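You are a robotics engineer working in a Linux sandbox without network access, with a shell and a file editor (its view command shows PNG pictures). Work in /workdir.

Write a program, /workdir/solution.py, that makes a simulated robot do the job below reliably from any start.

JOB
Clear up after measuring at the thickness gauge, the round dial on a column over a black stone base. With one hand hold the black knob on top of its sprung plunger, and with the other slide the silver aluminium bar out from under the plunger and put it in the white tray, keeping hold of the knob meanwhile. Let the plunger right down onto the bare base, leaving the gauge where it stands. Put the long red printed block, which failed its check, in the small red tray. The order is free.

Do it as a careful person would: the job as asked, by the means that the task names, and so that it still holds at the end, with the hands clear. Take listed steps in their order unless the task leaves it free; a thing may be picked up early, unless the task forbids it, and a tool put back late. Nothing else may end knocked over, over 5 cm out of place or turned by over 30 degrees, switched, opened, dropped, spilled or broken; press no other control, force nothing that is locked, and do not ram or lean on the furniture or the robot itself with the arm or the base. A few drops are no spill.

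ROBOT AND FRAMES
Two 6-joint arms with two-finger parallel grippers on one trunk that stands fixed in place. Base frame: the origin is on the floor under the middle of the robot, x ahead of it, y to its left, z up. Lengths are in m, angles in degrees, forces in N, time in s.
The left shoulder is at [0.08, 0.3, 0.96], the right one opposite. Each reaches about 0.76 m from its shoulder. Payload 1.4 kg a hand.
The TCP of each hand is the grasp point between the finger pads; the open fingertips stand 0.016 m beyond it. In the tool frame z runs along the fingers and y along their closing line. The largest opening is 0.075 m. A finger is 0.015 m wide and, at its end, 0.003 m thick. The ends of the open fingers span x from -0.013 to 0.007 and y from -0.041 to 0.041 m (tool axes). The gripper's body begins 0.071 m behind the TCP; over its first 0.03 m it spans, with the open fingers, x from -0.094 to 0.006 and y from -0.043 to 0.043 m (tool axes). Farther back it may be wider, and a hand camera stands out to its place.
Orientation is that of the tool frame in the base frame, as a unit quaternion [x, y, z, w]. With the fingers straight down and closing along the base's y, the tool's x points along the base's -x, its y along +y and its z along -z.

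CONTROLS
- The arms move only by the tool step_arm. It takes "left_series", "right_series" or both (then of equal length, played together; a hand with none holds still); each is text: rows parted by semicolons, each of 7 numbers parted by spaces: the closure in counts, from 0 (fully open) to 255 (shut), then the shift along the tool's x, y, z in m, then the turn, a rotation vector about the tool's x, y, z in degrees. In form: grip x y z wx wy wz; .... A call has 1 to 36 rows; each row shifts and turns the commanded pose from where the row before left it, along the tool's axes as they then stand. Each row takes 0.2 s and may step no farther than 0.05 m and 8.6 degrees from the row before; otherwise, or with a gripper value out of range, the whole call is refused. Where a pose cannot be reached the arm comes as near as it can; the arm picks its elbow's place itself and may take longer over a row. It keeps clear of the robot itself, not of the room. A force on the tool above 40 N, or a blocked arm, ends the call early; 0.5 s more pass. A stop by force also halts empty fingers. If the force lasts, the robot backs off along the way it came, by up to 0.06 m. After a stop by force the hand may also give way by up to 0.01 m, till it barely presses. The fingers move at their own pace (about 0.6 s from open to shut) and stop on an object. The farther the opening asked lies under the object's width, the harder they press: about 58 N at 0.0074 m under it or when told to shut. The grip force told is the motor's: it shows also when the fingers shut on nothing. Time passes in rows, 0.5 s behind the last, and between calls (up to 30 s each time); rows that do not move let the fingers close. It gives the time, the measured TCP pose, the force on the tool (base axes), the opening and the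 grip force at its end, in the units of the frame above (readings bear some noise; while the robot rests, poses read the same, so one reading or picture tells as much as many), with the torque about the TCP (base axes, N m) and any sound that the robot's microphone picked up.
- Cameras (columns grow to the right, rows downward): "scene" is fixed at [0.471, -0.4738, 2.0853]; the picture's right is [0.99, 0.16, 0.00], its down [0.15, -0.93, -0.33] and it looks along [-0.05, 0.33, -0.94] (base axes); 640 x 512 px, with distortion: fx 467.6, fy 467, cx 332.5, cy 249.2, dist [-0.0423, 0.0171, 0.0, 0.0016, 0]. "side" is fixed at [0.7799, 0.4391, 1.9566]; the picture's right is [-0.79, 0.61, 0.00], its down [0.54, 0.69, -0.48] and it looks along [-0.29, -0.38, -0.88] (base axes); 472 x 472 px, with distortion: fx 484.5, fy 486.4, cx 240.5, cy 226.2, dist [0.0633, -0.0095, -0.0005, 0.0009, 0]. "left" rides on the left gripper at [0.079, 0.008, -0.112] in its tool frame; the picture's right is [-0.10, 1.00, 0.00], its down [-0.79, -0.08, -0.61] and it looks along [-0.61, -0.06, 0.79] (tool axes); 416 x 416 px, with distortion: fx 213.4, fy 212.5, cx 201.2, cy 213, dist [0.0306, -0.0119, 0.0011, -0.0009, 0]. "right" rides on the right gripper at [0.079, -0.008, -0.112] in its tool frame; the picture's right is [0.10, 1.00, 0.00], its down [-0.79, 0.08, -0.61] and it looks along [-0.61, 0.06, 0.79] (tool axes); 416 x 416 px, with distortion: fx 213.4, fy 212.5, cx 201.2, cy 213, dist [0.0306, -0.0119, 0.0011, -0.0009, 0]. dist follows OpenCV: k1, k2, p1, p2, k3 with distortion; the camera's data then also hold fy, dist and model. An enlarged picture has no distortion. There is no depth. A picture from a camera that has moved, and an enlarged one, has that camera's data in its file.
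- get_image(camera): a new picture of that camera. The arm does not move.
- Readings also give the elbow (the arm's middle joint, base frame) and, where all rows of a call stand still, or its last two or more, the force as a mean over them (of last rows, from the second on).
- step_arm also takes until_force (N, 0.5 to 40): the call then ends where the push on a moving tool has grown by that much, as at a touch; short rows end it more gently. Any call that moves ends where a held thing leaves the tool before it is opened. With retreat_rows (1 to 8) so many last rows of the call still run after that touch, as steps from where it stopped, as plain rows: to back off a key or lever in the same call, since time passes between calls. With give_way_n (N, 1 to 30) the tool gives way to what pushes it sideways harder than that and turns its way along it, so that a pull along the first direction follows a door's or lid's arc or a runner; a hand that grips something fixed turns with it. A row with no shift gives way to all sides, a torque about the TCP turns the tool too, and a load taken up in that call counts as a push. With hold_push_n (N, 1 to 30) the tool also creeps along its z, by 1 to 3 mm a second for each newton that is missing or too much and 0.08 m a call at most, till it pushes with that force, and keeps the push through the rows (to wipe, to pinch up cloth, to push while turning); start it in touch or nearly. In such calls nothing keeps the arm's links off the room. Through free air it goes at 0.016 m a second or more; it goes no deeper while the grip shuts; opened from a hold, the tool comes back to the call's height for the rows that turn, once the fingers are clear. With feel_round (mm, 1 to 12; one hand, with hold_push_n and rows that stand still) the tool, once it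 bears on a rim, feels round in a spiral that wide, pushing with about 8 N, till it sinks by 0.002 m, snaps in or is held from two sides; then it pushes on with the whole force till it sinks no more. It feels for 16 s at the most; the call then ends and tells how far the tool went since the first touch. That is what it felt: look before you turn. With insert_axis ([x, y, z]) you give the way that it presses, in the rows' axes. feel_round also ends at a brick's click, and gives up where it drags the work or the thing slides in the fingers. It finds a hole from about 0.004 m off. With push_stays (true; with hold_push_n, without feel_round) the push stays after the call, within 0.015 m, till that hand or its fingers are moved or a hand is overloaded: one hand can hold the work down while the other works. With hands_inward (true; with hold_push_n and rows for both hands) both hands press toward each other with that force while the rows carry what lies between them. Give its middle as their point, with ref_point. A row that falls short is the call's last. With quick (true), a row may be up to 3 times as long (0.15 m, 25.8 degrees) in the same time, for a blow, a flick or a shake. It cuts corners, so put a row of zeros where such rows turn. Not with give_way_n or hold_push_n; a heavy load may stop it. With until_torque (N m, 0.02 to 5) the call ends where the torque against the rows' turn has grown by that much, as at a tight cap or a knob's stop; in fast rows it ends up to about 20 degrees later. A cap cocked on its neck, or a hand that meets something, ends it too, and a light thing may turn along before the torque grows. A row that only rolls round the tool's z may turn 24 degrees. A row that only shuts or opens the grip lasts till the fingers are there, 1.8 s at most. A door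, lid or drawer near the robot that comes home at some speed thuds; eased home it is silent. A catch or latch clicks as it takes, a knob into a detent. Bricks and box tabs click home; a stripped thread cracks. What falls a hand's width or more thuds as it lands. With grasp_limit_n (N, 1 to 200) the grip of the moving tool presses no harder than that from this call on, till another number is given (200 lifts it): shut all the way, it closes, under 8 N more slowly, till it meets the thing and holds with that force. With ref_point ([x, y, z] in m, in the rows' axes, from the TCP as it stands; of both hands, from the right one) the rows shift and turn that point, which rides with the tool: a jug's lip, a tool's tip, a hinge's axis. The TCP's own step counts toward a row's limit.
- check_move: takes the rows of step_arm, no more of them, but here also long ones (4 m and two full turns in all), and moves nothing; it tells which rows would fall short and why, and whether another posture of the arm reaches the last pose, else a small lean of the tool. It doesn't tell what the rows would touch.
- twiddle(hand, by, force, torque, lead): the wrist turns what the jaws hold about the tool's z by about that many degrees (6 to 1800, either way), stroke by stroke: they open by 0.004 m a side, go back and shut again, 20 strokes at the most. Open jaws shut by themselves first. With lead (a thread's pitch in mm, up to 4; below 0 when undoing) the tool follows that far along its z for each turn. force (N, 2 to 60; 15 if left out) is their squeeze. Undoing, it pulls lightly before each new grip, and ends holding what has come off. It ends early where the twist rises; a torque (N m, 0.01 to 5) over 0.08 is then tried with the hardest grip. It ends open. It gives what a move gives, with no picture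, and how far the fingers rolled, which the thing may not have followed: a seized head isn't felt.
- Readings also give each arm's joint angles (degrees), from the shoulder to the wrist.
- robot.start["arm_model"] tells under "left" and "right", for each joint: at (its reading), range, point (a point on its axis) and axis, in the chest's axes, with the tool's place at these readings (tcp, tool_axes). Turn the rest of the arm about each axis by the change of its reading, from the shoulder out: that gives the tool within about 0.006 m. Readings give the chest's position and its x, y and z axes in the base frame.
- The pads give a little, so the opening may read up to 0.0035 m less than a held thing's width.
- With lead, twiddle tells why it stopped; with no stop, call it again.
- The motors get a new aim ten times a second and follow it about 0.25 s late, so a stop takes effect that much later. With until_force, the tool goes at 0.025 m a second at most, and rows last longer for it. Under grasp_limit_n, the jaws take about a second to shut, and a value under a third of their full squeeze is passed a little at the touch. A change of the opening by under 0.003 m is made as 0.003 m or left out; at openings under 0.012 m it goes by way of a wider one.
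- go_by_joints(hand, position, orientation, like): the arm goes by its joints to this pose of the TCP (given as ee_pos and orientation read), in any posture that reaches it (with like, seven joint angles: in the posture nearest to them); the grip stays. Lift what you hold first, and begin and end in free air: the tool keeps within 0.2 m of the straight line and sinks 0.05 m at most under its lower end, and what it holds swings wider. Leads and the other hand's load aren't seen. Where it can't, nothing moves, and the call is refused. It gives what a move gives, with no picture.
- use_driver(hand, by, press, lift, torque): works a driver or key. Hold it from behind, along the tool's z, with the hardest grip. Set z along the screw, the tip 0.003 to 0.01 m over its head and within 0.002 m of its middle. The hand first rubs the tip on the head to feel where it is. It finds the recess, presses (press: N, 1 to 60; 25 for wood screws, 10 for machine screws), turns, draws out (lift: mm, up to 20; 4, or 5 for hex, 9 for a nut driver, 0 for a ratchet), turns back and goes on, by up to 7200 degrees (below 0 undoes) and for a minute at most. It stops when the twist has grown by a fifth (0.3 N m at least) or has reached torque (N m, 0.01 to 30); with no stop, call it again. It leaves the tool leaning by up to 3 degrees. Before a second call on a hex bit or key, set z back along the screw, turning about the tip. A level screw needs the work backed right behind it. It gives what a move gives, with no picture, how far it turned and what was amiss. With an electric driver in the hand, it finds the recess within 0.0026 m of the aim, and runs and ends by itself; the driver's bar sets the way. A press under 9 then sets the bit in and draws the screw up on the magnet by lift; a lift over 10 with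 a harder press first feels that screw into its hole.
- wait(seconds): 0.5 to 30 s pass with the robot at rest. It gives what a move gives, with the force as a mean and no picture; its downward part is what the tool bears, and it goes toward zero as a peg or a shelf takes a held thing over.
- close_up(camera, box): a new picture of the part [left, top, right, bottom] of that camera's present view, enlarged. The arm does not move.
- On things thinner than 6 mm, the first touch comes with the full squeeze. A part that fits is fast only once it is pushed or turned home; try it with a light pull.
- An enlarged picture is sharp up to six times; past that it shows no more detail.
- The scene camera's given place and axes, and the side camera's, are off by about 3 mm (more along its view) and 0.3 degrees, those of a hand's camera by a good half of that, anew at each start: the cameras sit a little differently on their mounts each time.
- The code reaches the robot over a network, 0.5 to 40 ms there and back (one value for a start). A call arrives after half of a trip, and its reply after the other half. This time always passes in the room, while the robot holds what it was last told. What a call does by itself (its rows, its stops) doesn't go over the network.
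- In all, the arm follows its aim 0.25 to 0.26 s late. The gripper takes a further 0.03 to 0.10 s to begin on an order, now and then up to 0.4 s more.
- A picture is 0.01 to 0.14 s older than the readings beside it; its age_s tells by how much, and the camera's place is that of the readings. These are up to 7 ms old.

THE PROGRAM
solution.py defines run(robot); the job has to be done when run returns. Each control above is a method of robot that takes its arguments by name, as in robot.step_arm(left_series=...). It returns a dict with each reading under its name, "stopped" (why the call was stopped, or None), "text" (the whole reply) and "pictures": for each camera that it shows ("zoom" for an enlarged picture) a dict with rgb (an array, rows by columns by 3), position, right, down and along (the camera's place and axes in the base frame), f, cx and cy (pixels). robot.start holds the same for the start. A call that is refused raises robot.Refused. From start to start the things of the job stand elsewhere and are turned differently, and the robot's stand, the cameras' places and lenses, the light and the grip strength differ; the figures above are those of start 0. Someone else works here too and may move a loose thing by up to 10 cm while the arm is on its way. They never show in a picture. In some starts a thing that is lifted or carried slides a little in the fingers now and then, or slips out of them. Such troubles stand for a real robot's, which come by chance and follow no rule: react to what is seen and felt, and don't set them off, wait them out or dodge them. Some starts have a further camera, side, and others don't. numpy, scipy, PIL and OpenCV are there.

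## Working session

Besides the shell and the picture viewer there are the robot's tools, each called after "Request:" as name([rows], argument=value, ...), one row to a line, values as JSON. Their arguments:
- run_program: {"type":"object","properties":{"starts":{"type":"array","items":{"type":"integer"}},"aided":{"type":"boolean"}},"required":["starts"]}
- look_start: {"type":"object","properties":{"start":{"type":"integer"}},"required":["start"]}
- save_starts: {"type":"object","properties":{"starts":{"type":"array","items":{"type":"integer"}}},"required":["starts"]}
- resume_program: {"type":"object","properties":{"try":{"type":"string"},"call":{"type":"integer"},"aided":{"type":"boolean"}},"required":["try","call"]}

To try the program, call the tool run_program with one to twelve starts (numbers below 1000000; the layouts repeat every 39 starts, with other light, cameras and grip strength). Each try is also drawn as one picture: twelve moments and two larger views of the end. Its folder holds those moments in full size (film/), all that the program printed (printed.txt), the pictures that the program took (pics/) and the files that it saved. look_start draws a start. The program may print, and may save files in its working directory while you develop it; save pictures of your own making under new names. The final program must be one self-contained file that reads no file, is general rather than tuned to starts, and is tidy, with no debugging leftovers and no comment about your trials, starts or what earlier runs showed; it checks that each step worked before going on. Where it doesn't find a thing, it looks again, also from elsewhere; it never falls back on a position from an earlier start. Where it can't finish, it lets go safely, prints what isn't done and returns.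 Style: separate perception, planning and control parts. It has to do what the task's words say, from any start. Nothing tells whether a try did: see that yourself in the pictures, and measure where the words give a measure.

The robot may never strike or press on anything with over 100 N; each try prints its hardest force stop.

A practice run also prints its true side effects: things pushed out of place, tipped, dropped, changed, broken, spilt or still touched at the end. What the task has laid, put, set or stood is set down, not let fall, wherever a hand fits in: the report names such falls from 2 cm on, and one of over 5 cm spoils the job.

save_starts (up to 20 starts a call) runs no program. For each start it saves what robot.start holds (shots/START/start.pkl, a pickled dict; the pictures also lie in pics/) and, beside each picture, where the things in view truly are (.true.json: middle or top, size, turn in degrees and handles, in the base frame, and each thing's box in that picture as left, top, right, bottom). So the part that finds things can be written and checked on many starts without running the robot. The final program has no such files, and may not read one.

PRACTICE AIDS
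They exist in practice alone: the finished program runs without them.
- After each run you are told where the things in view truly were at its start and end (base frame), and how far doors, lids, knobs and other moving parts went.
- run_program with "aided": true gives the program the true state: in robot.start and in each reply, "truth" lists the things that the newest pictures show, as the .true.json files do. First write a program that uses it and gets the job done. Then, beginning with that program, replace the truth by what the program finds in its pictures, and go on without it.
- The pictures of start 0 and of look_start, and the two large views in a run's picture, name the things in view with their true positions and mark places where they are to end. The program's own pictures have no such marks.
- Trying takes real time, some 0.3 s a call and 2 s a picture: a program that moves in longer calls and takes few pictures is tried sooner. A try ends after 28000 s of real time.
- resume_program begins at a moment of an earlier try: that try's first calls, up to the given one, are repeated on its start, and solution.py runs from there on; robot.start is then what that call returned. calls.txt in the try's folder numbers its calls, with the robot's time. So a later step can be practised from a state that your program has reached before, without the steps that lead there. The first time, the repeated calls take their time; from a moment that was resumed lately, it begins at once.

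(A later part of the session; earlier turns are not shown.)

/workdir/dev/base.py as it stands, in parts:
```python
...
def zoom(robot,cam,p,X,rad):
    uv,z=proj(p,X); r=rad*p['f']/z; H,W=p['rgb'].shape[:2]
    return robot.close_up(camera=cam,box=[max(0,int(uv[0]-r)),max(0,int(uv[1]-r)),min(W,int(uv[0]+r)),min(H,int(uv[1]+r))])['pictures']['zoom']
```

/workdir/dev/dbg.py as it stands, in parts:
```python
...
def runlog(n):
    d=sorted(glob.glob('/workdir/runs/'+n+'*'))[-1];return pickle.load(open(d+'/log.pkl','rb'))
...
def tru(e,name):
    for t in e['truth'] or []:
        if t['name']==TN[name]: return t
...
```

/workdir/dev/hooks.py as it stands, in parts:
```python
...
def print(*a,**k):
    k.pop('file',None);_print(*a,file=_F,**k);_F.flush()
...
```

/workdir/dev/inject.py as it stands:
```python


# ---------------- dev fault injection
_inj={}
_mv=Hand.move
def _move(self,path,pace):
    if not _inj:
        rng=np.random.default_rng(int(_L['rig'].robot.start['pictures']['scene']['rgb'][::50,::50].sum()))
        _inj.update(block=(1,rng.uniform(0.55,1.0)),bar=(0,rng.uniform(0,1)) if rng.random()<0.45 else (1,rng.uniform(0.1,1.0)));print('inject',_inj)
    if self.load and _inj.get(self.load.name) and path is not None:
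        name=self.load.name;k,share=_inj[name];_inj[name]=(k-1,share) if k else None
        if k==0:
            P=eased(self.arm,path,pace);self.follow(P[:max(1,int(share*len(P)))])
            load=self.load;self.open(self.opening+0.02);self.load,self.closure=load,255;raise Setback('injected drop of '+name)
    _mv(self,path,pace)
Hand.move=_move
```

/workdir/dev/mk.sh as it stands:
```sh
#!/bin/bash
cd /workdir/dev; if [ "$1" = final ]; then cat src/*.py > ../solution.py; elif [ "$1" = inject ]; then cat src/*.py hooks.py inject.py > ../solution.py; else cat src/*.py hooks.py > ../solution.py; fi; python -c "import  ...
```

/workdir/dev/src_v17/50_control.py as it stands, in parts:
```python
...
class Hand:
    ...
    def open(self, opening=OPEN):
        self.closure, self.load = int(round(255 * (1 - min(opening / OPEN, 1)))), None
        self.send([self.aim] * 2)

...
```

View /workdir/view/a.png

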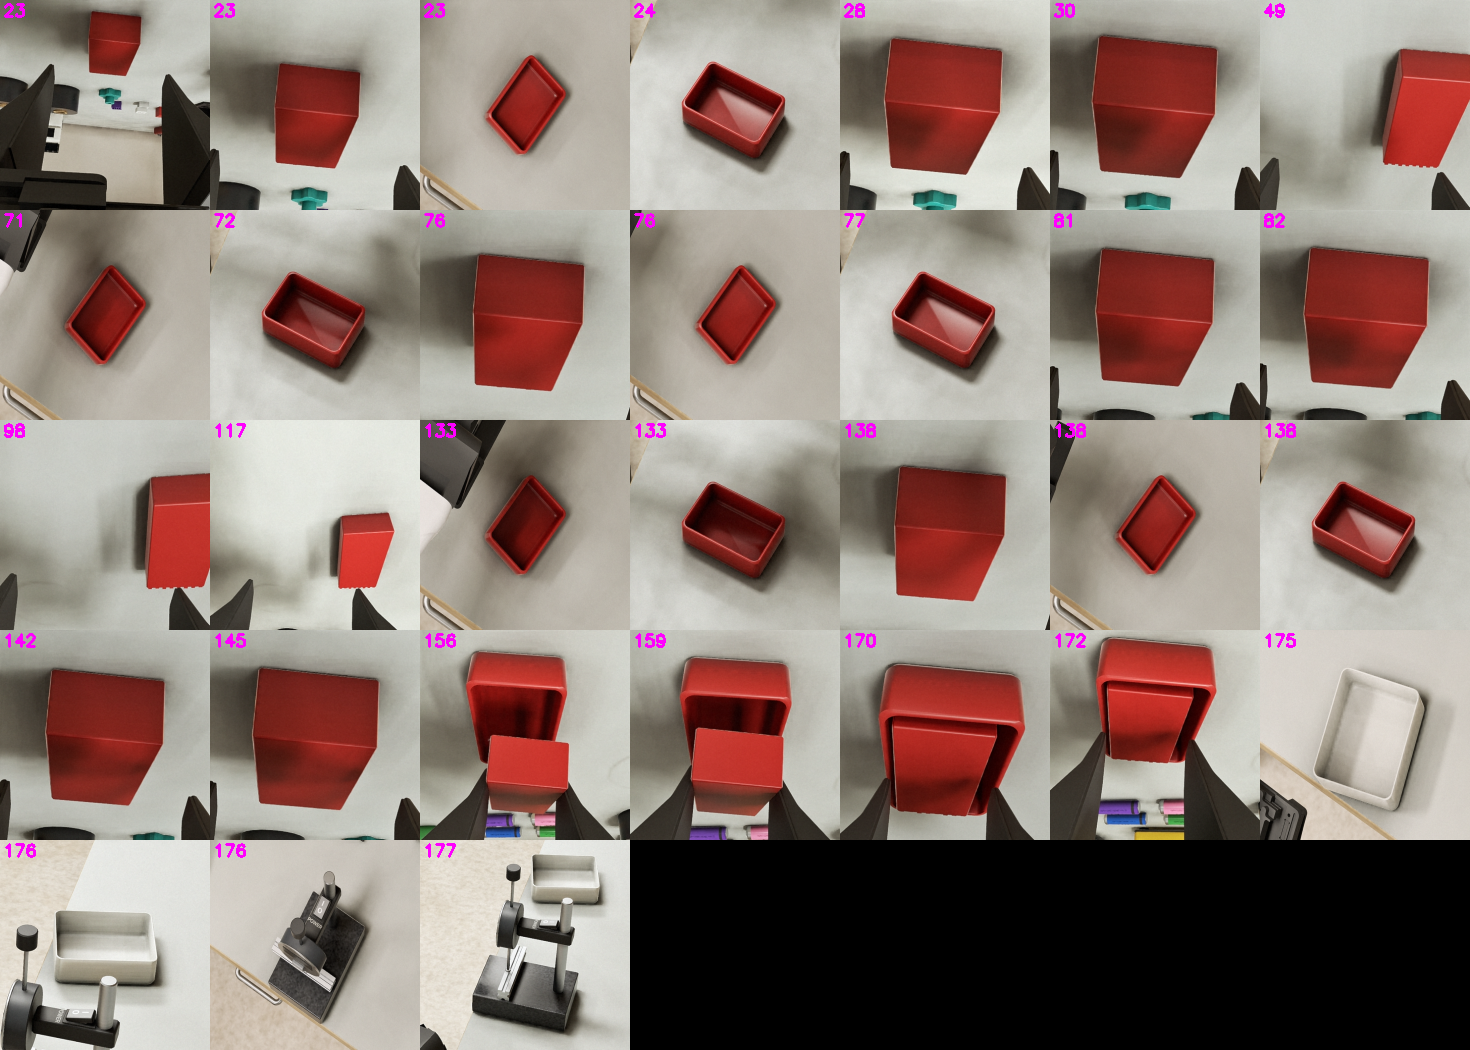

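Request:
run_program(starts=[804,805,806,807,808])

```text
start 804: the program ran to its end; ended at 194 s after 162 calls; force stops 0; side effects: none; picture: runs/022_start804/film.png
truly, at the start (base frame, m): thickness gauge lifting knob middle [0.547, 0.03, 1.087], slid to 0.0195 (shut 0.0, open 0.04); profile offcut middle [0.552, 0.04, 0.91], turned -90.0 degrees; flake tray middle [0.619, 0.222, 0.88], turned 143.0 degrees; rough printed block middle [0.602, -0.155, 0.872], turned -86.0 degrees; red parts tray middle [0.659, -0.432, 0.873], turned 145.0 degrees; thickness gauge zero button middle [0.53, 0.03, 1.003], slid to -0.0 (shut 0.0, open 0.003); thickness gauge middle [0.58, 0.03, 0.975], turned -90.0 degrees; assembly bench prints drawer middle [0.696, -0.42, 0.745], slid to 0.0 (shut 0.0, open 0.33); assembly bench fittings drawer middle [0.696, 0.13, 0.745], slid to 0.0 (shut 0.0, open 0.33); thickness gauge power switch middle [0.61, 0.03, 1.037], turned to -12.0 degrees (shut -12.0, open 12.0); printed gear middle [0.81, 0.32, 0.869], turned -90.0 degrees; battery cell middle [0.815, -0.41, 0.869], turned -90.0 degrees; ribbon roll middle [0.83, -0.29, 0.881], turned -90.0 degrees; printed knob middle [0.8, -0.12, 0.871], turned -90.0 degrees; ribbon roll middle [0.83, -0.2, 0.881], turned -90.0 degrees; printed housing middle [0.83, 0.41, 0.869], turned -90.0 degrees
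truly, at the end (base frame, m): thickness gauge lifting knob middle [0.547, 0.03, 1.067], slid to -0.0 (shut 0.0, open 0.04); profile offcut middle [0.621, 0.223, 0.874], turned 23.0 degrees; flake tray middle [0.619, 0.222, 0.88], turned 143.0 degrees; rough printed block middle [0.649, -0.431, 0.876], turned -124.0 degrees; red parts tray middle [0.653, -0.429, 0.873], turned 146.0 degrees; thickness gauge zero button middle [0.53, 0.03, 1.003], slid to -0.0 (shut 0.0, open 0.003); thickness gauge middle [0.58, 0.03, 0.975], turned -90.0 degrees; thickness gauge power switch middle [0.61, 0.03, 1.037], turned to -12.0 degrees (shut -12.0, open 12.0)
truly, parts that move: thickness gauge lifting knob slides from 0 (shut) to 40 (open) mm: 19.5 at the start, -0 to 31 on the way, -0 at the end; thickness gauge zero button slides from 0 (shut) to 3 (open) mm: -0 at the start, -0 to -0 on the way, -0 at the end; assembly bench prints drawer slides from 0 (shut) to 330 (open) mm: 0 at the start, 0 to 0 on the way, 0 at the end; assembly bench fittings drawer slides from 0 (shut) to 330 (open) mm: 0 at the start, 0 to 0 on the way, 0 at the end; thickness gauge power switch turns from -12 (shut) to 12 (open) degrees: -12 at the start, -12 to -12 on the way, -12 at the end; cell tester cradle spring contact slides from 0 (shut) to 5 (open) mm: -0 at the start, -0 to -0 on the way, -0 at the end; second printed roller bearing slides from 0 (shut) to 6 (open) mm: 0 at the start, 0 to 0 on the way, 0 at the end; first printed roller bearing slides from 0 (shut) to 6 (open) mm: 0 at the start, 0 to 0 on the way, 0 at the end

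start 805: the program ran to its end; ended at 265 s after 177 calls; force stops 0; side effects: none; picture: runs/022_start805/film.png
truly, at the start (base frame, m): thickness gauge lifting knob middle [0.497, 0.03, 1.087], slid to 0.0195 (shut 0.0, open 0.04); profile offcut middle [0.502, 0.04, 0.91], turned -90.0 degrees; flake tray middle [0.542, 0.339, 0.88], turned 124.0 degrees; rough printed block middle [0.488, -0.167, 0.872], turned 157.0 degrees; red parts tray middle [0.64, -0.257, 0.873], turned -7.0 degrees; thickness gauge middle [0.53, 0.03, 0.975], turned -90.0 degrees; thickness gauge zero button middle [0.48, 0.03, 1.003], slid to -0.0 (shut 0.0, open 0.003); assembly bench prints drawer middle [0.646, -0.42, 0.745], slid to 0.0 (shut 0.0, open 0.33); assembly bench fittings drawer middle [0.646, 0.13, 0.745], slid to 0.0 (shut 0.0, open 0.33); thickness gauge power switch middle [0.56, 0.03, 1.037], turned to -12.0 degrees (shut -12.0, open 12.0); printed gear middle [0.76, 0.32, 0.869], turned -90.0 degrees; ribbon roll middle [0.78, -0.29, 0.881], turned -90.0 degrees; battery cell middle [0.765, -0.41, 0.869], turned -90.0 degrees; ribbon roll middle [0.78, -0.2, 0.881], turned -90.0 degrees; printed knob middle [0.75, -0.12, 0.871], turned -90.0 degrees; second printed housing brass insert middle [0.78, 0.41, 0.881], slid to 0.0 (shut 0.0, open 0.006)
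truly, at the end (base frame, m): thickness gauge lifting knob middle [0.497, 0.03, 1.067], slid to -0.0 (shut 0.0, open 0.04); profile offcut middle [0.546, 0.341, 0.874], turned 1.0 degrees; flake tray middle [0.542, 0.339, 0.88], turned 124.0 degrees; rough printed block middle [0.634, -0.255, 0.876], turned 86.0 degrees; red parts tray middle [0.636, -0.257, 0.873], turned -4.0 degrees; thickness gauge zero button middle [0.48, 0.03, 1.003], slid to -0.0 (shut 0.0, open 0.003); thickness gauge middle [0.53, 0.03, 0.975], turned -90.0 degrees; thickness gauge power switch middle [0.56, 0.03, 1.037], turned to -12.0 degrees (shut -12.0, open 12.0); assembly bench prints drawer middle [0.646, -0.42, 0.745], slid to 0.0 (shut 0.0, open 0.33); assembly bench fittings drawer middle [0.646, 0.13, 0.745], slid to 0.0 (shut 0.0, open 0.33); printed gear middle [0.76, 0.32, 0.869], turned -90.0 degrees
truly, parts that move: thickness gauge lifting knob slides from 0 (shut) to 40 (open) mm: 19.5 at the start, 0 to 33.2 on the way, -0 at the end; thickness gauge zero button slides from 0 (shut) to 3 (open) mm: -0 at the start, -0 to -0 on the way, -0 at the end; assembly bench prints drawer slides from 0 (shut) to 330 (open) mm: 0 at the start, 0 to 0 on the way, 0 at the end; assembly bench fittings drawer slides from 0 (shut) to 330 (open) mm: 0 at the start, 0 to 0 on the way, 0 at the end; thickness gauge power switch turns from -12 (shut) to 12 (open) degrees: -12 at the start, -12 to -12 on the way, -12 at the end; second printed housing brass insert slides from 0 (shut) to 6 (open) mm: 0 at the start, 0 to 0 on the way, 0 at the end; second printed roller bearing slides from 0 (shut) to 6 (open) mm: 0 at the start, 0 to 0 on the way, 0 at the end; first printed roller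 bearing slides from 0 (shut) to 6 (open) mm: 0 at the start, 0 to 0 on the way, 0 at the end

start 806: the program ran to its end; ended at 233 s after 177 calls; force stops 0; side effects: none; picture: runs/022_start806/film.png
truly, at the start (base frame, m): thickness gauge lifting knob middle [0.497, -0.02, 1.087], slid to 0.0195 (shut 0.0, open 0.04); profile offcut middle [0.502, -0.01, 0.91], turned -90.0 degrees; flake tray middle [0.519, 0.282, 0.88], turned 152.0 degrees; rough printed block middle [0.581, -0.22, 0.872], turned -149.0 degrees; red parts tray middle [0.621, -0.398, 0.873], turned -16.0 degrees; thickness gauge middle [0.53, -0.02, 0.975], turned -90.0 degrees; thickness gauge zero button middle [0.48, -0.02, 1.003], slid to -0.0 (shut 0.0, open 0.003); assembly bench prints drawer middle [0.646, -0.47, 0.745], slid to 0.0 (shut 0.0, open 0.33); thickness gauge power switch middle [0.56, -0.02, 1.037], turned to -12.0 degrees (shut -12.0, open 12.0); assembly bench fittings drawer middle [0.646, 0.08, 0.745], slid to 0.0 (shut 0.0, open 0.33); printed gear middle [0.76, 0.27, 0.869], turned -90.0 degrees; printed knob middle [0.75, -0.17, 0.871], turned -90.0 degrees; ribbon roll middle [0.78, -0.34, 0.881], turned -90.0 degrees; ribbon roll middle [0.78, -0.25, 0.881], turned -90.0 degrees; printed housing middle [0.78, 0.36, 0.869], turned -90.0 degrees; battery cell middle [0.765, -0.46, 0.869], turned -90.0 degrees
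truly, at the end (base frame, m): thickness gauge lifting knob middle [0.497, -0.02, 1.067], slid to -0.0 (shut 0.0, open 0.04); profile offcut middle [0.523, 0.285, 0.874], turned 29.0 degrees; flake tray middle [0.519, 0.282, 0.88], turned 152.0 degrees; rough printed block middle [0.618, -0.397, 0.876], turned -104.0 degrees; red parts tray middle [0.617, -0.398, 0.873], turned -13.0 degrees; thickness gauge zero button middle [0.48, -0.02, 1.003], slid to -0.0 (shut 0.0, open 0.003); thickness gauge middle [0.53, -0.02, 0.975], turned -90.0 degrees; thickness gauge power switch middle [0.56, -0.02, 1.037], turned to -12.0 degrees (shut -12.0, open 12.0); assembly bench prints drawer middle [0.646, -0.47, 0.745], slid to 0.0 (shut 0.0, open 0.33); printed gear middle [0.76, 0.27, 0.869], turned -90.0 degrees
truly, parts that move: thickness gauge lifting knob slides from 0 (shut) to 40 (open) mm: 19.5 at the start, -0 to 32.3 on the way, -0 at the end; thickness gauge zero button slides from 0 (shut) to 3 (open) mm: -0 at the start, -0 to -0 on the way, -0 at the end; assembly bench prints drawer slides from 0 (shut) to 330 (open) mm: 0 at the start, 0 to 0 on the way, 0 at the end; thickness gauge power switch turns from -12 (shut) to 12 (open) degrees: -12 at the start, -12 to -12 on the way, -12 at the end; assembly bench fittings drawer slides from 0 (shut) to 330 (open) mm: 0 at the start, 0 to 0 on the way, 0 at the end; tag printer power switch turns from -12 (shut) to 12 (open) degrees: -12 at the start, -12 to -12 on the way, -12 at the end; cell tester cradle spring contact slides from 0 (shut) to 5 (open) mm: -0 at the start, -0 to -0 on the way, -0 at the end; second printed roller bearing slides from 0 (shut) to 6 (open) mm: 0 at the start, 0 to 0 on the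 way, 0 at the end

start 807: the program ran to its end; ended at 227 s after 171 calls; force stops 0; side effects: none; picture: runs/022_start807/film.png
truly, at the start (base frame, m): thickness gauge lifting knob middle [0.547, 0.03, 1.087], slid to 0.0195 (shut 0.0, open 0.04); profile offcut middle [0.552, 0.04, 0.91], turned -90.0 degrees; flake tray middle [0.616, 0.287, 0.88], turned 130.0 degrees; rough printed block middle [0.591, -0.23, 0.872], turned -77.0 degrees; red parts tray middle [0.672, -0.434, 0.873], turned 124.0 degrees; thickness gauge zero button middle [0.53, 0.03, 1.003], slid to -0.0 (shut 0.0, open 0.003); thickness gauge middle [0.58, 0.03, 0.975], turned -90.0 degrees; assembly bench prints drawer middle [0.696, -0.42, 0.745], slid to 0.0 (shut 0.0, open 0.33); assembly bench fittings drawer middle [0.696, 0.13, 0.745], slid to 0.0 (shut 0.0, open 0.33); thickness gauge power switch middle [0.61, 0.03, 1.037], turned to -12.0 degrees (shut -12.0, open 12.0); printed gear middle [0.81, 0.32, 0.869], turned -90.0 degrees; battery cell middle [0.815, -0.41, 0.869], turned -90.0 degrees; ribbon roll middle [0.83, -0.29, 0.881], turned -90.0 degrees; printed knob middle [0.8, -0.12, 0.871], turned -90.0 degrees; ribbon roll middle [0.83, -0.2, 0.881], turned -90.0 degrees; printed housing middle [0.83, 0.41, 0.869], turned -90.0 degrees
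truly, at the end (base frame, m): thickness gauge lifting knob middle [0.547, 0.03, 1.067], slid to -0.0 (shut 0.0, open 0.04); profile offcut middle [0.617, 0.289, 0.874], turned 5.0 degrees; flake tray middle [0.616, 0.287, 0.88], turned 130.0 degrees; rough printed block middle [0.668, -0.436, 0.876], turned -144.0 degrees; red parts tray middle [0.671, -0.432, 0.873], turned 126.0 degrees; thickness gauge zero button middle [0.53, 0.03, 1.003], slid to -0.0 (shut 0.0, open 0.003); thickness gauge middle [0.58, 0.03, 0.975], turned -90.0 degrees; thickness gauge power switch middle [0.61, 0.03, 1.037], turned to -12.0 degrees (shut -12.0, open 12.0)
truly, parts that move: thickness gauge lifting knob slides from 0 (shut) to 40 (open) mm: 19.5 at the start, -0 to 31.4 on the way, -0 at the end; thickness gauge zero button slides from 0 (shut) to 3 (open) mm: -0 at the start, -0 to -0 on the way, -0 at the end; assembly bench prints drawer slides from 0 (shut) to 330 (open) mm: 0 at the start, 0 to 0 on the way, 0 at the end; assembly bench fittings drawer slides from 0 (shut) to 330 (open) mm: 0 at the start, 0 to 0 on the way, 0 at the end; thickness gauge power switch turns from -12 (shut) to 12 (open) degrees: -12 at the start, -12 to -12 on the way, -12 at the end; cell tester cradle spring contact slides from 0 (shut) to 5 (open) mm: -0 at the start, -0 to -0 on the way, -0 at the end; second printed roller bearing slides from 0 (shut) to 6 (open) mm: 0 at the start, 0 to 0 on the way, 0 at the end; first printed roller bearing slides from 0 (shut) to 6 (open) mm: 0 at the start, 0 to 0 on the way, 0 at the end

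start 808: the program ran to its end; ended at 390 s after 244 calls; force stops 0; side effects: none; picture: runs/022_start808/film.png
truly, at the start (base frame, m): thickness gauge lifting knob middle [0.497, -0.02, 1.087], slid to 0.0195 (shut 0.0, open 0.04); profile offcut middle [0.502, -0.01, 0.91], turned -90.0 degrees; flake tray middle [0.579, 0.306, 0.88], turned -98.0 degrees; rough printed block middle [0.549, -0.224, 0.872], turned -166.0 degrees; red parts tray middle [0.611, -0.419, 0.873], turned -96.0 degrees; thickness gauge middle [0.53, -0.02, 0.975], turned -90.0 degrees; thickness gauge zero button middle [0.48, -0.02, 1.003], slid to -0.0 (shut 0.0, open 0.003); assembly bench prints drawer middle [0.646, -0.47, 0.745], slid to 0.0 (shut 0.0, open 0.33); thickness gauge power switch middle [0.56, -0.02, 1.037], turned to -12.0 degrees (shut -12.0, open 12.0); assembly bench fittings drawer middle [0.646, 0.08, 0.745], slid to 0.0 (shut 0.0, open 0.33); printed gear middle [0.76, 0.27, 0.869], turned -90.0 degrees; printed knob middle [0.75, -0.17, 0.871], turned -90.0 degrees; ribbon roll middle [0.78, -0.34, 0.881], turned -90.0 degrees; ribbon roll middle [0.78, -0.25, 0.881], turned -90.0 degrees; printed housing middle [0.78, 0.36, 0.869], turned -90.0 degrees; battery cell middle [0.765, -0.46, 0.869], turned -90.0 degrees
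truly, at the end (base frame, m): thickness gauge lifting knob middle [0.497, -0.02, 1.067], slid to -0.0 (shut 0.0, open 0.04); profile offcut middle [0.586, 0.309, 0.874], turned 25.0 degrees; flake tray middle [0.579, 0.306, 0.88], turned -98.0 degrees; rough printed block middle [0.611, -0.42, 0.876], turned 173.0 degrees; red parts tray middle [0.611, -0.419, 0.873], turned -96.0 degrees; thickness gauge zero button middle [0.48, -0.02, 1.003], slid to -0.0 (shut 0.0, open 0.003); thickness gauge middle [0.53, -0.02, 0.975], turned -90.0 degrees; thickness gauge power switch middle [0.56, -0.02, 1.037], turned to -12.0 degrees (shut -12.0, open 12.0); assembly bench prints drawer middle [0.646, -0.47, 0.745], slid to 0.0 (shut 0.0, open 0.33); printed gear middle [0.76, 0.27, 0.869], turned -90.0 degrees
truly, parts that move: thickness gauge lifting knob slides from 0 (shut) to 40 (open) mm: 19.5 at the start, -0 to 31.9 on the way, -0 at the end; thickness gauge zero button slides from 0 (shut) to 3 (open) mm: -0 at the start, -0 to -0 on the way, -0 at the end; assembly bench prints drawer slides from 0 (shut) to 330 (open) mm: 0 at the start, 0 to 0 on the way, 0 at the end; thickness gauge power switch turns from -12 (shut) to 12 (open) degrees: -12 at the start, -12 to -12 on the way, -12 at the end; assembly bench fittings drawer slides from 0 (shut) to 330 (open) mm: 0 at the start, 0 to 0 on the way, 0 at the end; cell tester cradle spring contact slides from 0 (shut) to 5 (open) mm: -0 at the start, -0 to -0 on the way, -0 at the end; second printed roller bearing slides from 0 (shut) to 6 (open) mm: 0 at the start, 0 to 0 on the way, 0 at the end; first printed roller bearing slides from 0 (shut) to 6 (open) mm: 0 at the start, 0 to 0 on the way, 0 at the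 end
```

```bash
cd /workdir/dev; md5sum ../solution.py; cp ../solution.py /workdir/dev/final_v17.py; ./mk.sh
```

```text
01607d25819f946f604847937063b289  ../solution.py
2648 ../solution.py
```

Request:
run_program(starts=[794,808], aided=true)

```text
start 794: the program ran to its end; ended at 320 s after 254 calls; force stops 0; side effects: none; picture: runs/023_start794/film.png
truly, at the start (base frame, m): thickness gauge lifting knob middle [0.497, -0.02, 1.087], slid to 0.0195 (shut 0.0, open 0.04); profile offcut middle [0.502, -0.01, 0.91], turned -90.0 degrees; flake tray middle [0.525, 0.32, 0.88], turned 105.0 degrees; rough printed block middle [0.578, -0.208, 0.872], turned -82.0 degrees; red parts tray middle [0.56, -0.471, 0.873], turned 167.0 degrees; thickness gauge middle [0.53, -0.02, 0.975], turned -90.0 degrees; thickness gauge zero button middle [0.48, -0.02, 1.003], slid to -0.0 (shut 0.0, open 0.003); assembly bench prints drawer middle [0.646, -0.47, 0.745], slid to 0.0 (shut 0.0, open 0.33); assembly bench fittings drawer middle [0.646, 0.08, 0.745], slid to 0.0 (shut 0.0, open 0.33); thickness gauge power switch middle [0.56, -0.02, 1.037], turned to -12.0 degrees (shut -12.0, open 12.0); printed gear middle [0.76, 0.27, 0.869], turned -90.0 degrees; printed knob middle [0.75, -0.17, 0.871], turned -90.0 degrees; ribbon roll middle [0.78, -0.34, 0.881], turned -90.0 degrees; ribbon roll middle [0.78, -0.25, 0.881], turned -90.0 degrees; printed housing middle [0.78, 0.36, 0.869], turned -90.0 degrees; battery cell middle [0.765, -0.46, 0.869], turned -90.0 degrees
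truly, at the end (base frame, m): thickness gauge lifting knob middle [0.497, -0.02, 1.067], slid to -0.0 (shut 0.0, open 0.04); profile offcut middle [0.526, 0.32, 0.874], turned -21.0 degrees; flake tray middle [0.525, 0.32, 0.88], turned 105.0 degrees; rough printed block middle [0.555, -0.502, 0.876], turned -117.0 degrees; red parts tray middle [0.556, -0.505, 0.873], turned 152.0 degrees; thickness gauge zero button middle [0.48, -0.02, 1.003], slid to -0.0 (shut 0.0, open 0.003); thickness gauge middle [0.53, -0.02, 0.975], turned -90.0 degrees; thickness gauge power switch middle [0.56, -0.02, 1.037], turned to -12.0 degrees (shut -12.0, open 12.0); assembly bench prints drawer middle [0.646, -0.47, 0.745], slid to 0.0 (shut 0.0, open 0.33)
truly, parts that move: thickness gauge lifting knob slides from 0 (shut) to 40 (open) mm: 19.5 at the start, -0 to 31 on the way, -0 at the end; thickness gauge zero button slides from 0 (shut) to 3 (open) mm: -0 at the start, -0 to -0 on the way, -0 at the end; assembly bench prints drawer slides from 0 (shut) to 330 (open) mm: 0 at the start, 0 to 0 on the way, 0 at the end; assembly bench fittings drawer slides from 0 (shut) to 330 (open) mm: 0 at the start, 0 to 0 on the way, 0 at the end; thickness gauge power switch turns from -12 (shut) to 12 (open) degrees: -12 at the start, -12 to -12 on the way, -12 at the end; second printed roller bearing slides from 0 (shut) to 6 (open) mm: 0 at the start, 0 to 0 on the way, 0 at the end; first printed roller bearing slides from 0 (shut) to 6 (open) mm: 0 at the start, 0 to 0 on the way, 0 at the end; third printed roller bearing slides from 0 (shut) to 6 (open) mm: 0 at the start, 0 to 0 on the way, 0 at the end
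 170.0 the left arm was stopped: stopped in row 5 (left hand): the held thing left the tool; the 
 249.9 something is in the way of the left hand

start 808: the program ran to its end; ended at 174 s after 149 calls; force stops 0; side effects: none; picture: runs/023_start808/film.png
truly, at the start (base frame, m): thickness gauge lifting knob middle [0.497, -0.02, 1.087], slid to 0.0195 (shut 0.0, open 0.04); profile offcut middle [0.502, -0.01, 0.91], turned -90.0 degrees; flake tray middle [0.579, 0.306, 0.88], turned -98.0 degrees; rough printed block middle [0.549, -0.224, 0.872], turned -166.0 degrees; red parts tray middle [0.611, -0.419, 0.873], turned -96.0 degrees; thickness gauge middle [0.53, -0.02, 0.975], turned -90.0 degrees; thickness gauge zero button middle [0.48, -0.02, 1.003], slid to -0.0 (shut 0.0, open 0.003); assembly bench prints drawer middle [0.646, -0.47, 0.745], slid to 0.0 (shut 0.0, open 0.33); thickness gauge power switch middle [0.56, -0.02, 1.037], turned to -12.0 degrees (shut -12.0, open 12.0); assembly bench fittings drawer middle [0.646, 0.08, 0.745], slid to 0.0 (shut 0.0, open 0.33); printed gear middle [0.76, 0.27, 0.869], turned -90.0 degrees; printed knob middle [0.75, -0.17, 0.871], turned -90.0 degrees; ribbon roll middle [0.78, -0.34, 0.881], turned -90.0 degrees; ribbon roll middle [0.78, -0.25, 0.881], turned -90.0 degrees; printed housing middle [0.78, 0.36, 0.869], turned -90.0 degrees; battery cell middle [0.765, -0.46, 0.869], turned -90.0 degrees
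truly, at the end (base frame, m): thickness gauge lifting knob middle [0.497, -0.02, 1.067], slid to -0.0 (shut 0.0, open 0.04); profile offcut middle [0.582, 0.309, 0.874], turned 28.0 degrees; flake tray middle [0.579, 0.306, 0.88], turned -98.0 degrees; rough printed block middle [0.61, -0.419, 0.876], turned 174.0 degrees; red parts tray middle [0.611, -0.419, 0.873], turned -96.0 degrees; thickness gauge zero button middle [0.48, -0.02, 1.003], slid to -0.0 (shut 0.0, open 0.003); thickness gauge middle [0.53, -0.02, 0.975], turned -90.0 degrees; thickness gauge power switch middle [0.56, -0.02, 1.037], turned to -12.0 degrees (shut -12.0, open 12.0); assembly bench prints drawer middle [0.646, -0.47, 0.745], slid to 0.0 (shut 0.0, open 0.33); printed gear middle [0.76, 0.27, 0.869], turned -90.0 degrees
truly, parts that move: thickness gauge lifting knob slides from 0 (shut) to 40 (open) mm: 19.5 at the start, -0 to 32.7 on the way, -0 at the end; thickness gauge zero button slides from 0 (shut) to 3 (open) mm: -0 at the start, -0 to -0 on the way, -0 at the end; assembly bench prints drawer slides from 0 (shut) to 330 (open) mm: 0 at the start, 0 to 0 on the way, 0 at the end; thickness gauge power switch turns from -12 (shut) to 12 (open) degrees: -12 at the start, -12 to -12 on the way, -12 at the end; assembly bench fittings drawer slides from 0 (shut) to 330 (open) mm: 0 at the start, 0 to 0 on the way, 0 at the end; cell tester cradle spring contact slides from 0 (shut) to 5 (open) mm: -0 at the start, -0 to -0 on the way, -0 at the end; second printed roller bearing slides from 0 (shut) to 6 (open) mm: 0 at the start, 0 to 0 on the way, 0 at the end; first printed roller bearing slides from 0 (shut) to 6 (open) mm: 0 at the start, 0 to 0 on the way, 0 at the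 end
```

```bash
cd /workdir; cp dev/final_v17.py solution.py; awk '$1+0>=14 && $1+0<=75' runs/023_start794/log.txt | grep -vE "settle|recover|examine" | cut -c1-118 | head -48; cd dev; export OMP_NUM_THREADS=1; cat > q16.py <<'EOF'
from dbg import *
L=runlog('023_start794');last=None
for k,e in enumerate(L['fits']):
    b,t,r=tru(e,'block'),tru(e,'red tray'),tru(e,'bar')
    s=(t and (t['centre'],t['yaw']))
    if s and s!=last: print(k,e['t'],'tray',s,b and (b['centre'],b['yaw'],b.get('tilt')));last=s
EOF
python q16.py
```

```text
  18.1    open r [] 75.0 0.1
  18.1 view r block
  20.5   mount right 0.77 [-1.6 -2.   1.6]
  20.5   look#12 r block 1 [0.95] [232] corr [-0.7 -1.  -2.3] [-0.9  1.6  0.2] own [ 0.1 -0.  -0. ]
  20.5    plan choose_grasp w40 o66 hp[ 0. 50.] x-19
  20.5 reach_down r block
  23.9    open r ['66.0'] 66.0 0.2
  25.3   look#15 r block 1 [0.91] [290] corr [-0.2  1.5 -0.3] [-0.1  0.2  0.2] own [-0.1 -0.3 -0.1]
  25.3 align r block
  28.4   look#16 r block 1 [0.91] [309] corr [-0.   0.7  0. ] [0.  0.  0.1] own [-0.  -0.2 -0. ]
  28.4 descend r 
  29.7    creep r 1 len 6 off [0.8] F [0.0, 0.2, 2.8]
  30.6    creep r 1 len 7 off [0.7] F [-3.6, 0.7, 2.6]
  31.6    creep r 1 len 5 off [0.3] F [1.9, 1.0, 1.7]
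  32.5    creep r 1 len 6 off [0.2] F [1.0, 1.5, 3.0]
  32.5 take r block
  34.9    grip r (40,) 39.2 35.4
  34.9 depart r 
  37.3 lay r red tray
  37.3 carry_over r red tray
  40.8    load 0.35/112 0.87/153 [ -6.1  -0.7 -15.8] 3.1
  40.8   look#17 r red tray 1 [0.51] [313] corr [ 6.4 22.4 -0.1] [ 1.7 -0.8  3.7] own [-0.6 -2.7 -3.4]
  40.8 align r red tray
  46.6    creep r 5 len 31 off [1.6 1.5 3.1 3.4 2.2] F [7.2, -3.2, 0.4]
  46.6    load 0.94/168 [-0.3  0.   0.4] 0.2
  46.6   look#18 r red tray 1 [0.51] [346] corr [ 0.7  0.4 -2.2] [-0.2  0.2  1. ] own [-0.1  0.  -0.6]
  49.9    load 0.95/176 [-0.5 -0.1 -0.2] 0.2
  49.9   look#19 r red tray 1 [0.63] [366] corr [0.5 0.1 0. ] [-0.1 -0.   0.8] own [-0.2  0.  -1.5]
  54.1    load 0.95/174 [ 0.   0.  -0.1] 0.1
  54.1   look#20 r red tray 1 [0.64] [363] corr [-0.2  0.2 -0.3] [-0.1  0.1  0.1] own [ 0.  -0.1 -0.2]
  54.1 descend r 
  55.4    creep r 1 len 9 off [0.3] F [5.4, -2.0, 1.2]
  56.4    creep r 1 len 7 off [1.1] F [-7.2, 2.8, -2.0]
  58.3    creep r 2 len 5 off [2.8 1.9] F [1.1, -0.5, 0.8]
  59.2    creep r 1 len 8 off [2.2] F [-3.9, 1.8, -1.0]
  60.2    creep r 1 len 6 off [1.8] F [-3.9, 1.4, 0.3]
  60.2 let_go r 
  61.3    open r ['43.0'] 42.7 0.1
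  61.3 rise_from r red tray
  63.3    creep r 2 len 12 off [2.6 0.4] F [-0.9, 1.0, -2.5]
  63.3 depart r 
  64.9   look#21 r red tray 1 [0.69] [489] corr [-0.5  0.3  0.9] [-0.5 -0.2  0.2] own [ 1.  -0.7 -1.2]
  64.9   round#22 0.021 True 0.76/164 [ 0.564 -0.479  0.877] tilt 2
  64.9 stand_down l 
  64.9 stand_down r 
  64.9    plan end_grasp w20 o40 hp[ 0. 28.] x-48 c1.2
  64.9    plan end_grasp w20 o40 hp[180.  40.] x48 c0.9
  64.9 locate l white tray
0 5.2 tray ([0.56, -0.471, 0.873], 167.0) ([0.578, -0.208, 0.872], -82.0, 0)
17 40.8 tray ([0.552, -0.504, 0.873], 155.0) ([0.555, -0.467, 0.907], -106.0, 15)
21 64.9 tray ([0.556, -0.505, 0.873], 152.0) ([0.555, -0.502, 0.876], -117.0, 0)
```

```bash
cd /workdir/dev; cat > zm.py <<'EOF'
import glob,cv2,numpy as np,os,sys
d=sorted(glob.glob('/workdir/runs/'+sys.argv[1]+'*'))[-1];a,b=map(float,sys.argv[2:4]);S=int(sys.argv[4]) if len(sys.argv)>4 else 170;C=1400//S
z=sorted(glob.glob(d+'/pics/*zoom.png'));ts=[float(c[1]) for c in map(str.split,open(d+'/calls.txt')) if c[3]=='close_up']
ims=[]
for f,t in zip(z,ts):
    if a<t<b:
        im=cv2.resize(cv2.imread(f),(S,S),interpolation=cv2.INTER_AREA);cv2.putText(im,'%.0f'%t,(3,16),0,0.55,(255,0,255),2);ims.append(im)
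while len(ims)%C: ims.append(np.zeros_like(ims[0]))
cv2.imwrite('/workdir/view/a.png',np.vstack([np.hstack(ims[i:i+C]) for i in range(0,len(ims),C)]))
EOF
python zm.py 022_start808 20 400 150
```

```text
(no output)
```

View /workdir/view/a.png

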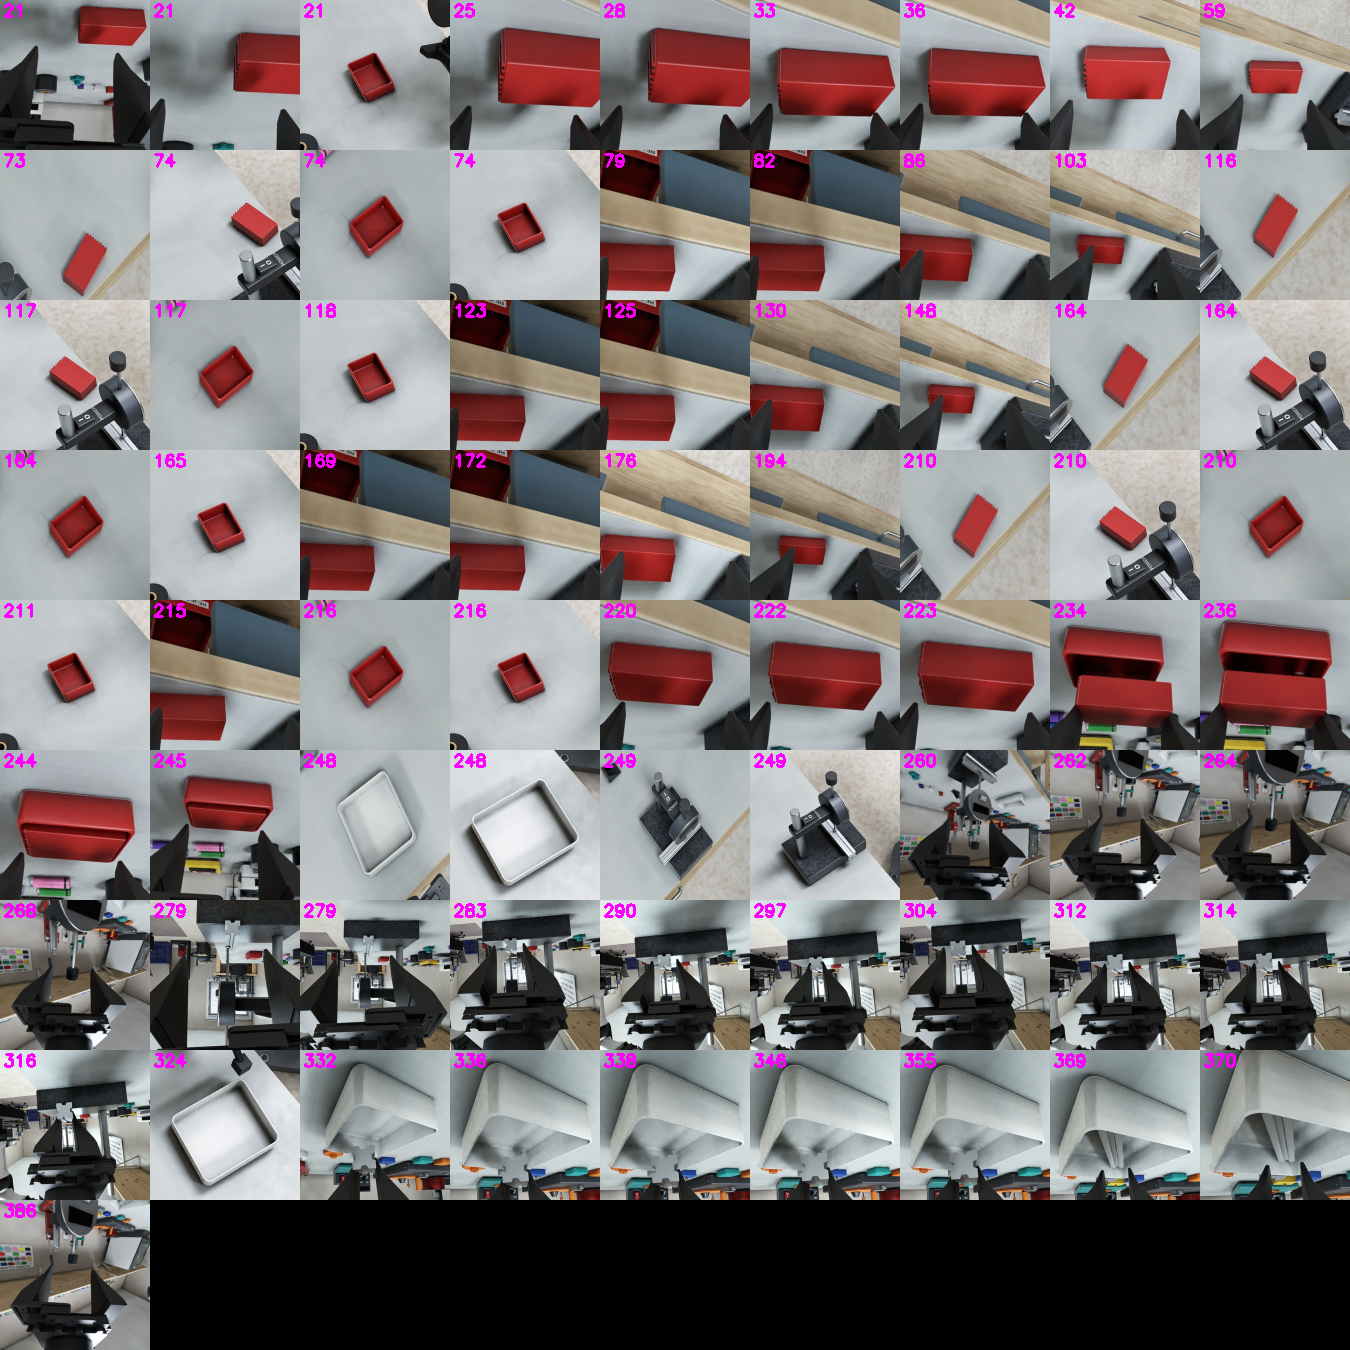

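```bash
cd /workdir; md5sum solution.py dev/final_v17.py; wc -l dev/src/*; ls runs | tail -20; cat dev/mk.sh
```

```text
01607d25819f946f604847937063b289  solution.py
01607d25819f946f604847937063b289  dev/final_v17.py
   381 dev/src/10_geometry.py
   144 dev/src/15_arm.py
   242 dev/src/20_picture.py
   135 dev/src/25_search.py
   302 dev/src/30_eyes.py
   158 dev/src/40_paths.py
   376 dev/src/45_plans.py
   179 dev/src/50_control.py
   619 dev/src/60_job.py
  2536 total
020_start791
021_start792
021_start793
021_start794
021_start795
021_start796
021_start797
021_start798
021_start799
021_start800
021_start801
021_start802
021_start803
022_start804
022_start805
022_start806
022_start807
022_start808
023_start794
023_start808
#!/bin/bash
cd /workdir/dev; if [ "$1" = final ]; then cat src/*.py > ../solution.py; elif [ "$1" = inject ]; then cat src/*.py hooks.py inject.py > ../solution.py; else cat src/*.py hooks.py > ../solution.py; fi; python -c "import ast;ast.parse(open('/workdir/solution.py').read())"; wc -l ../solution.py
```

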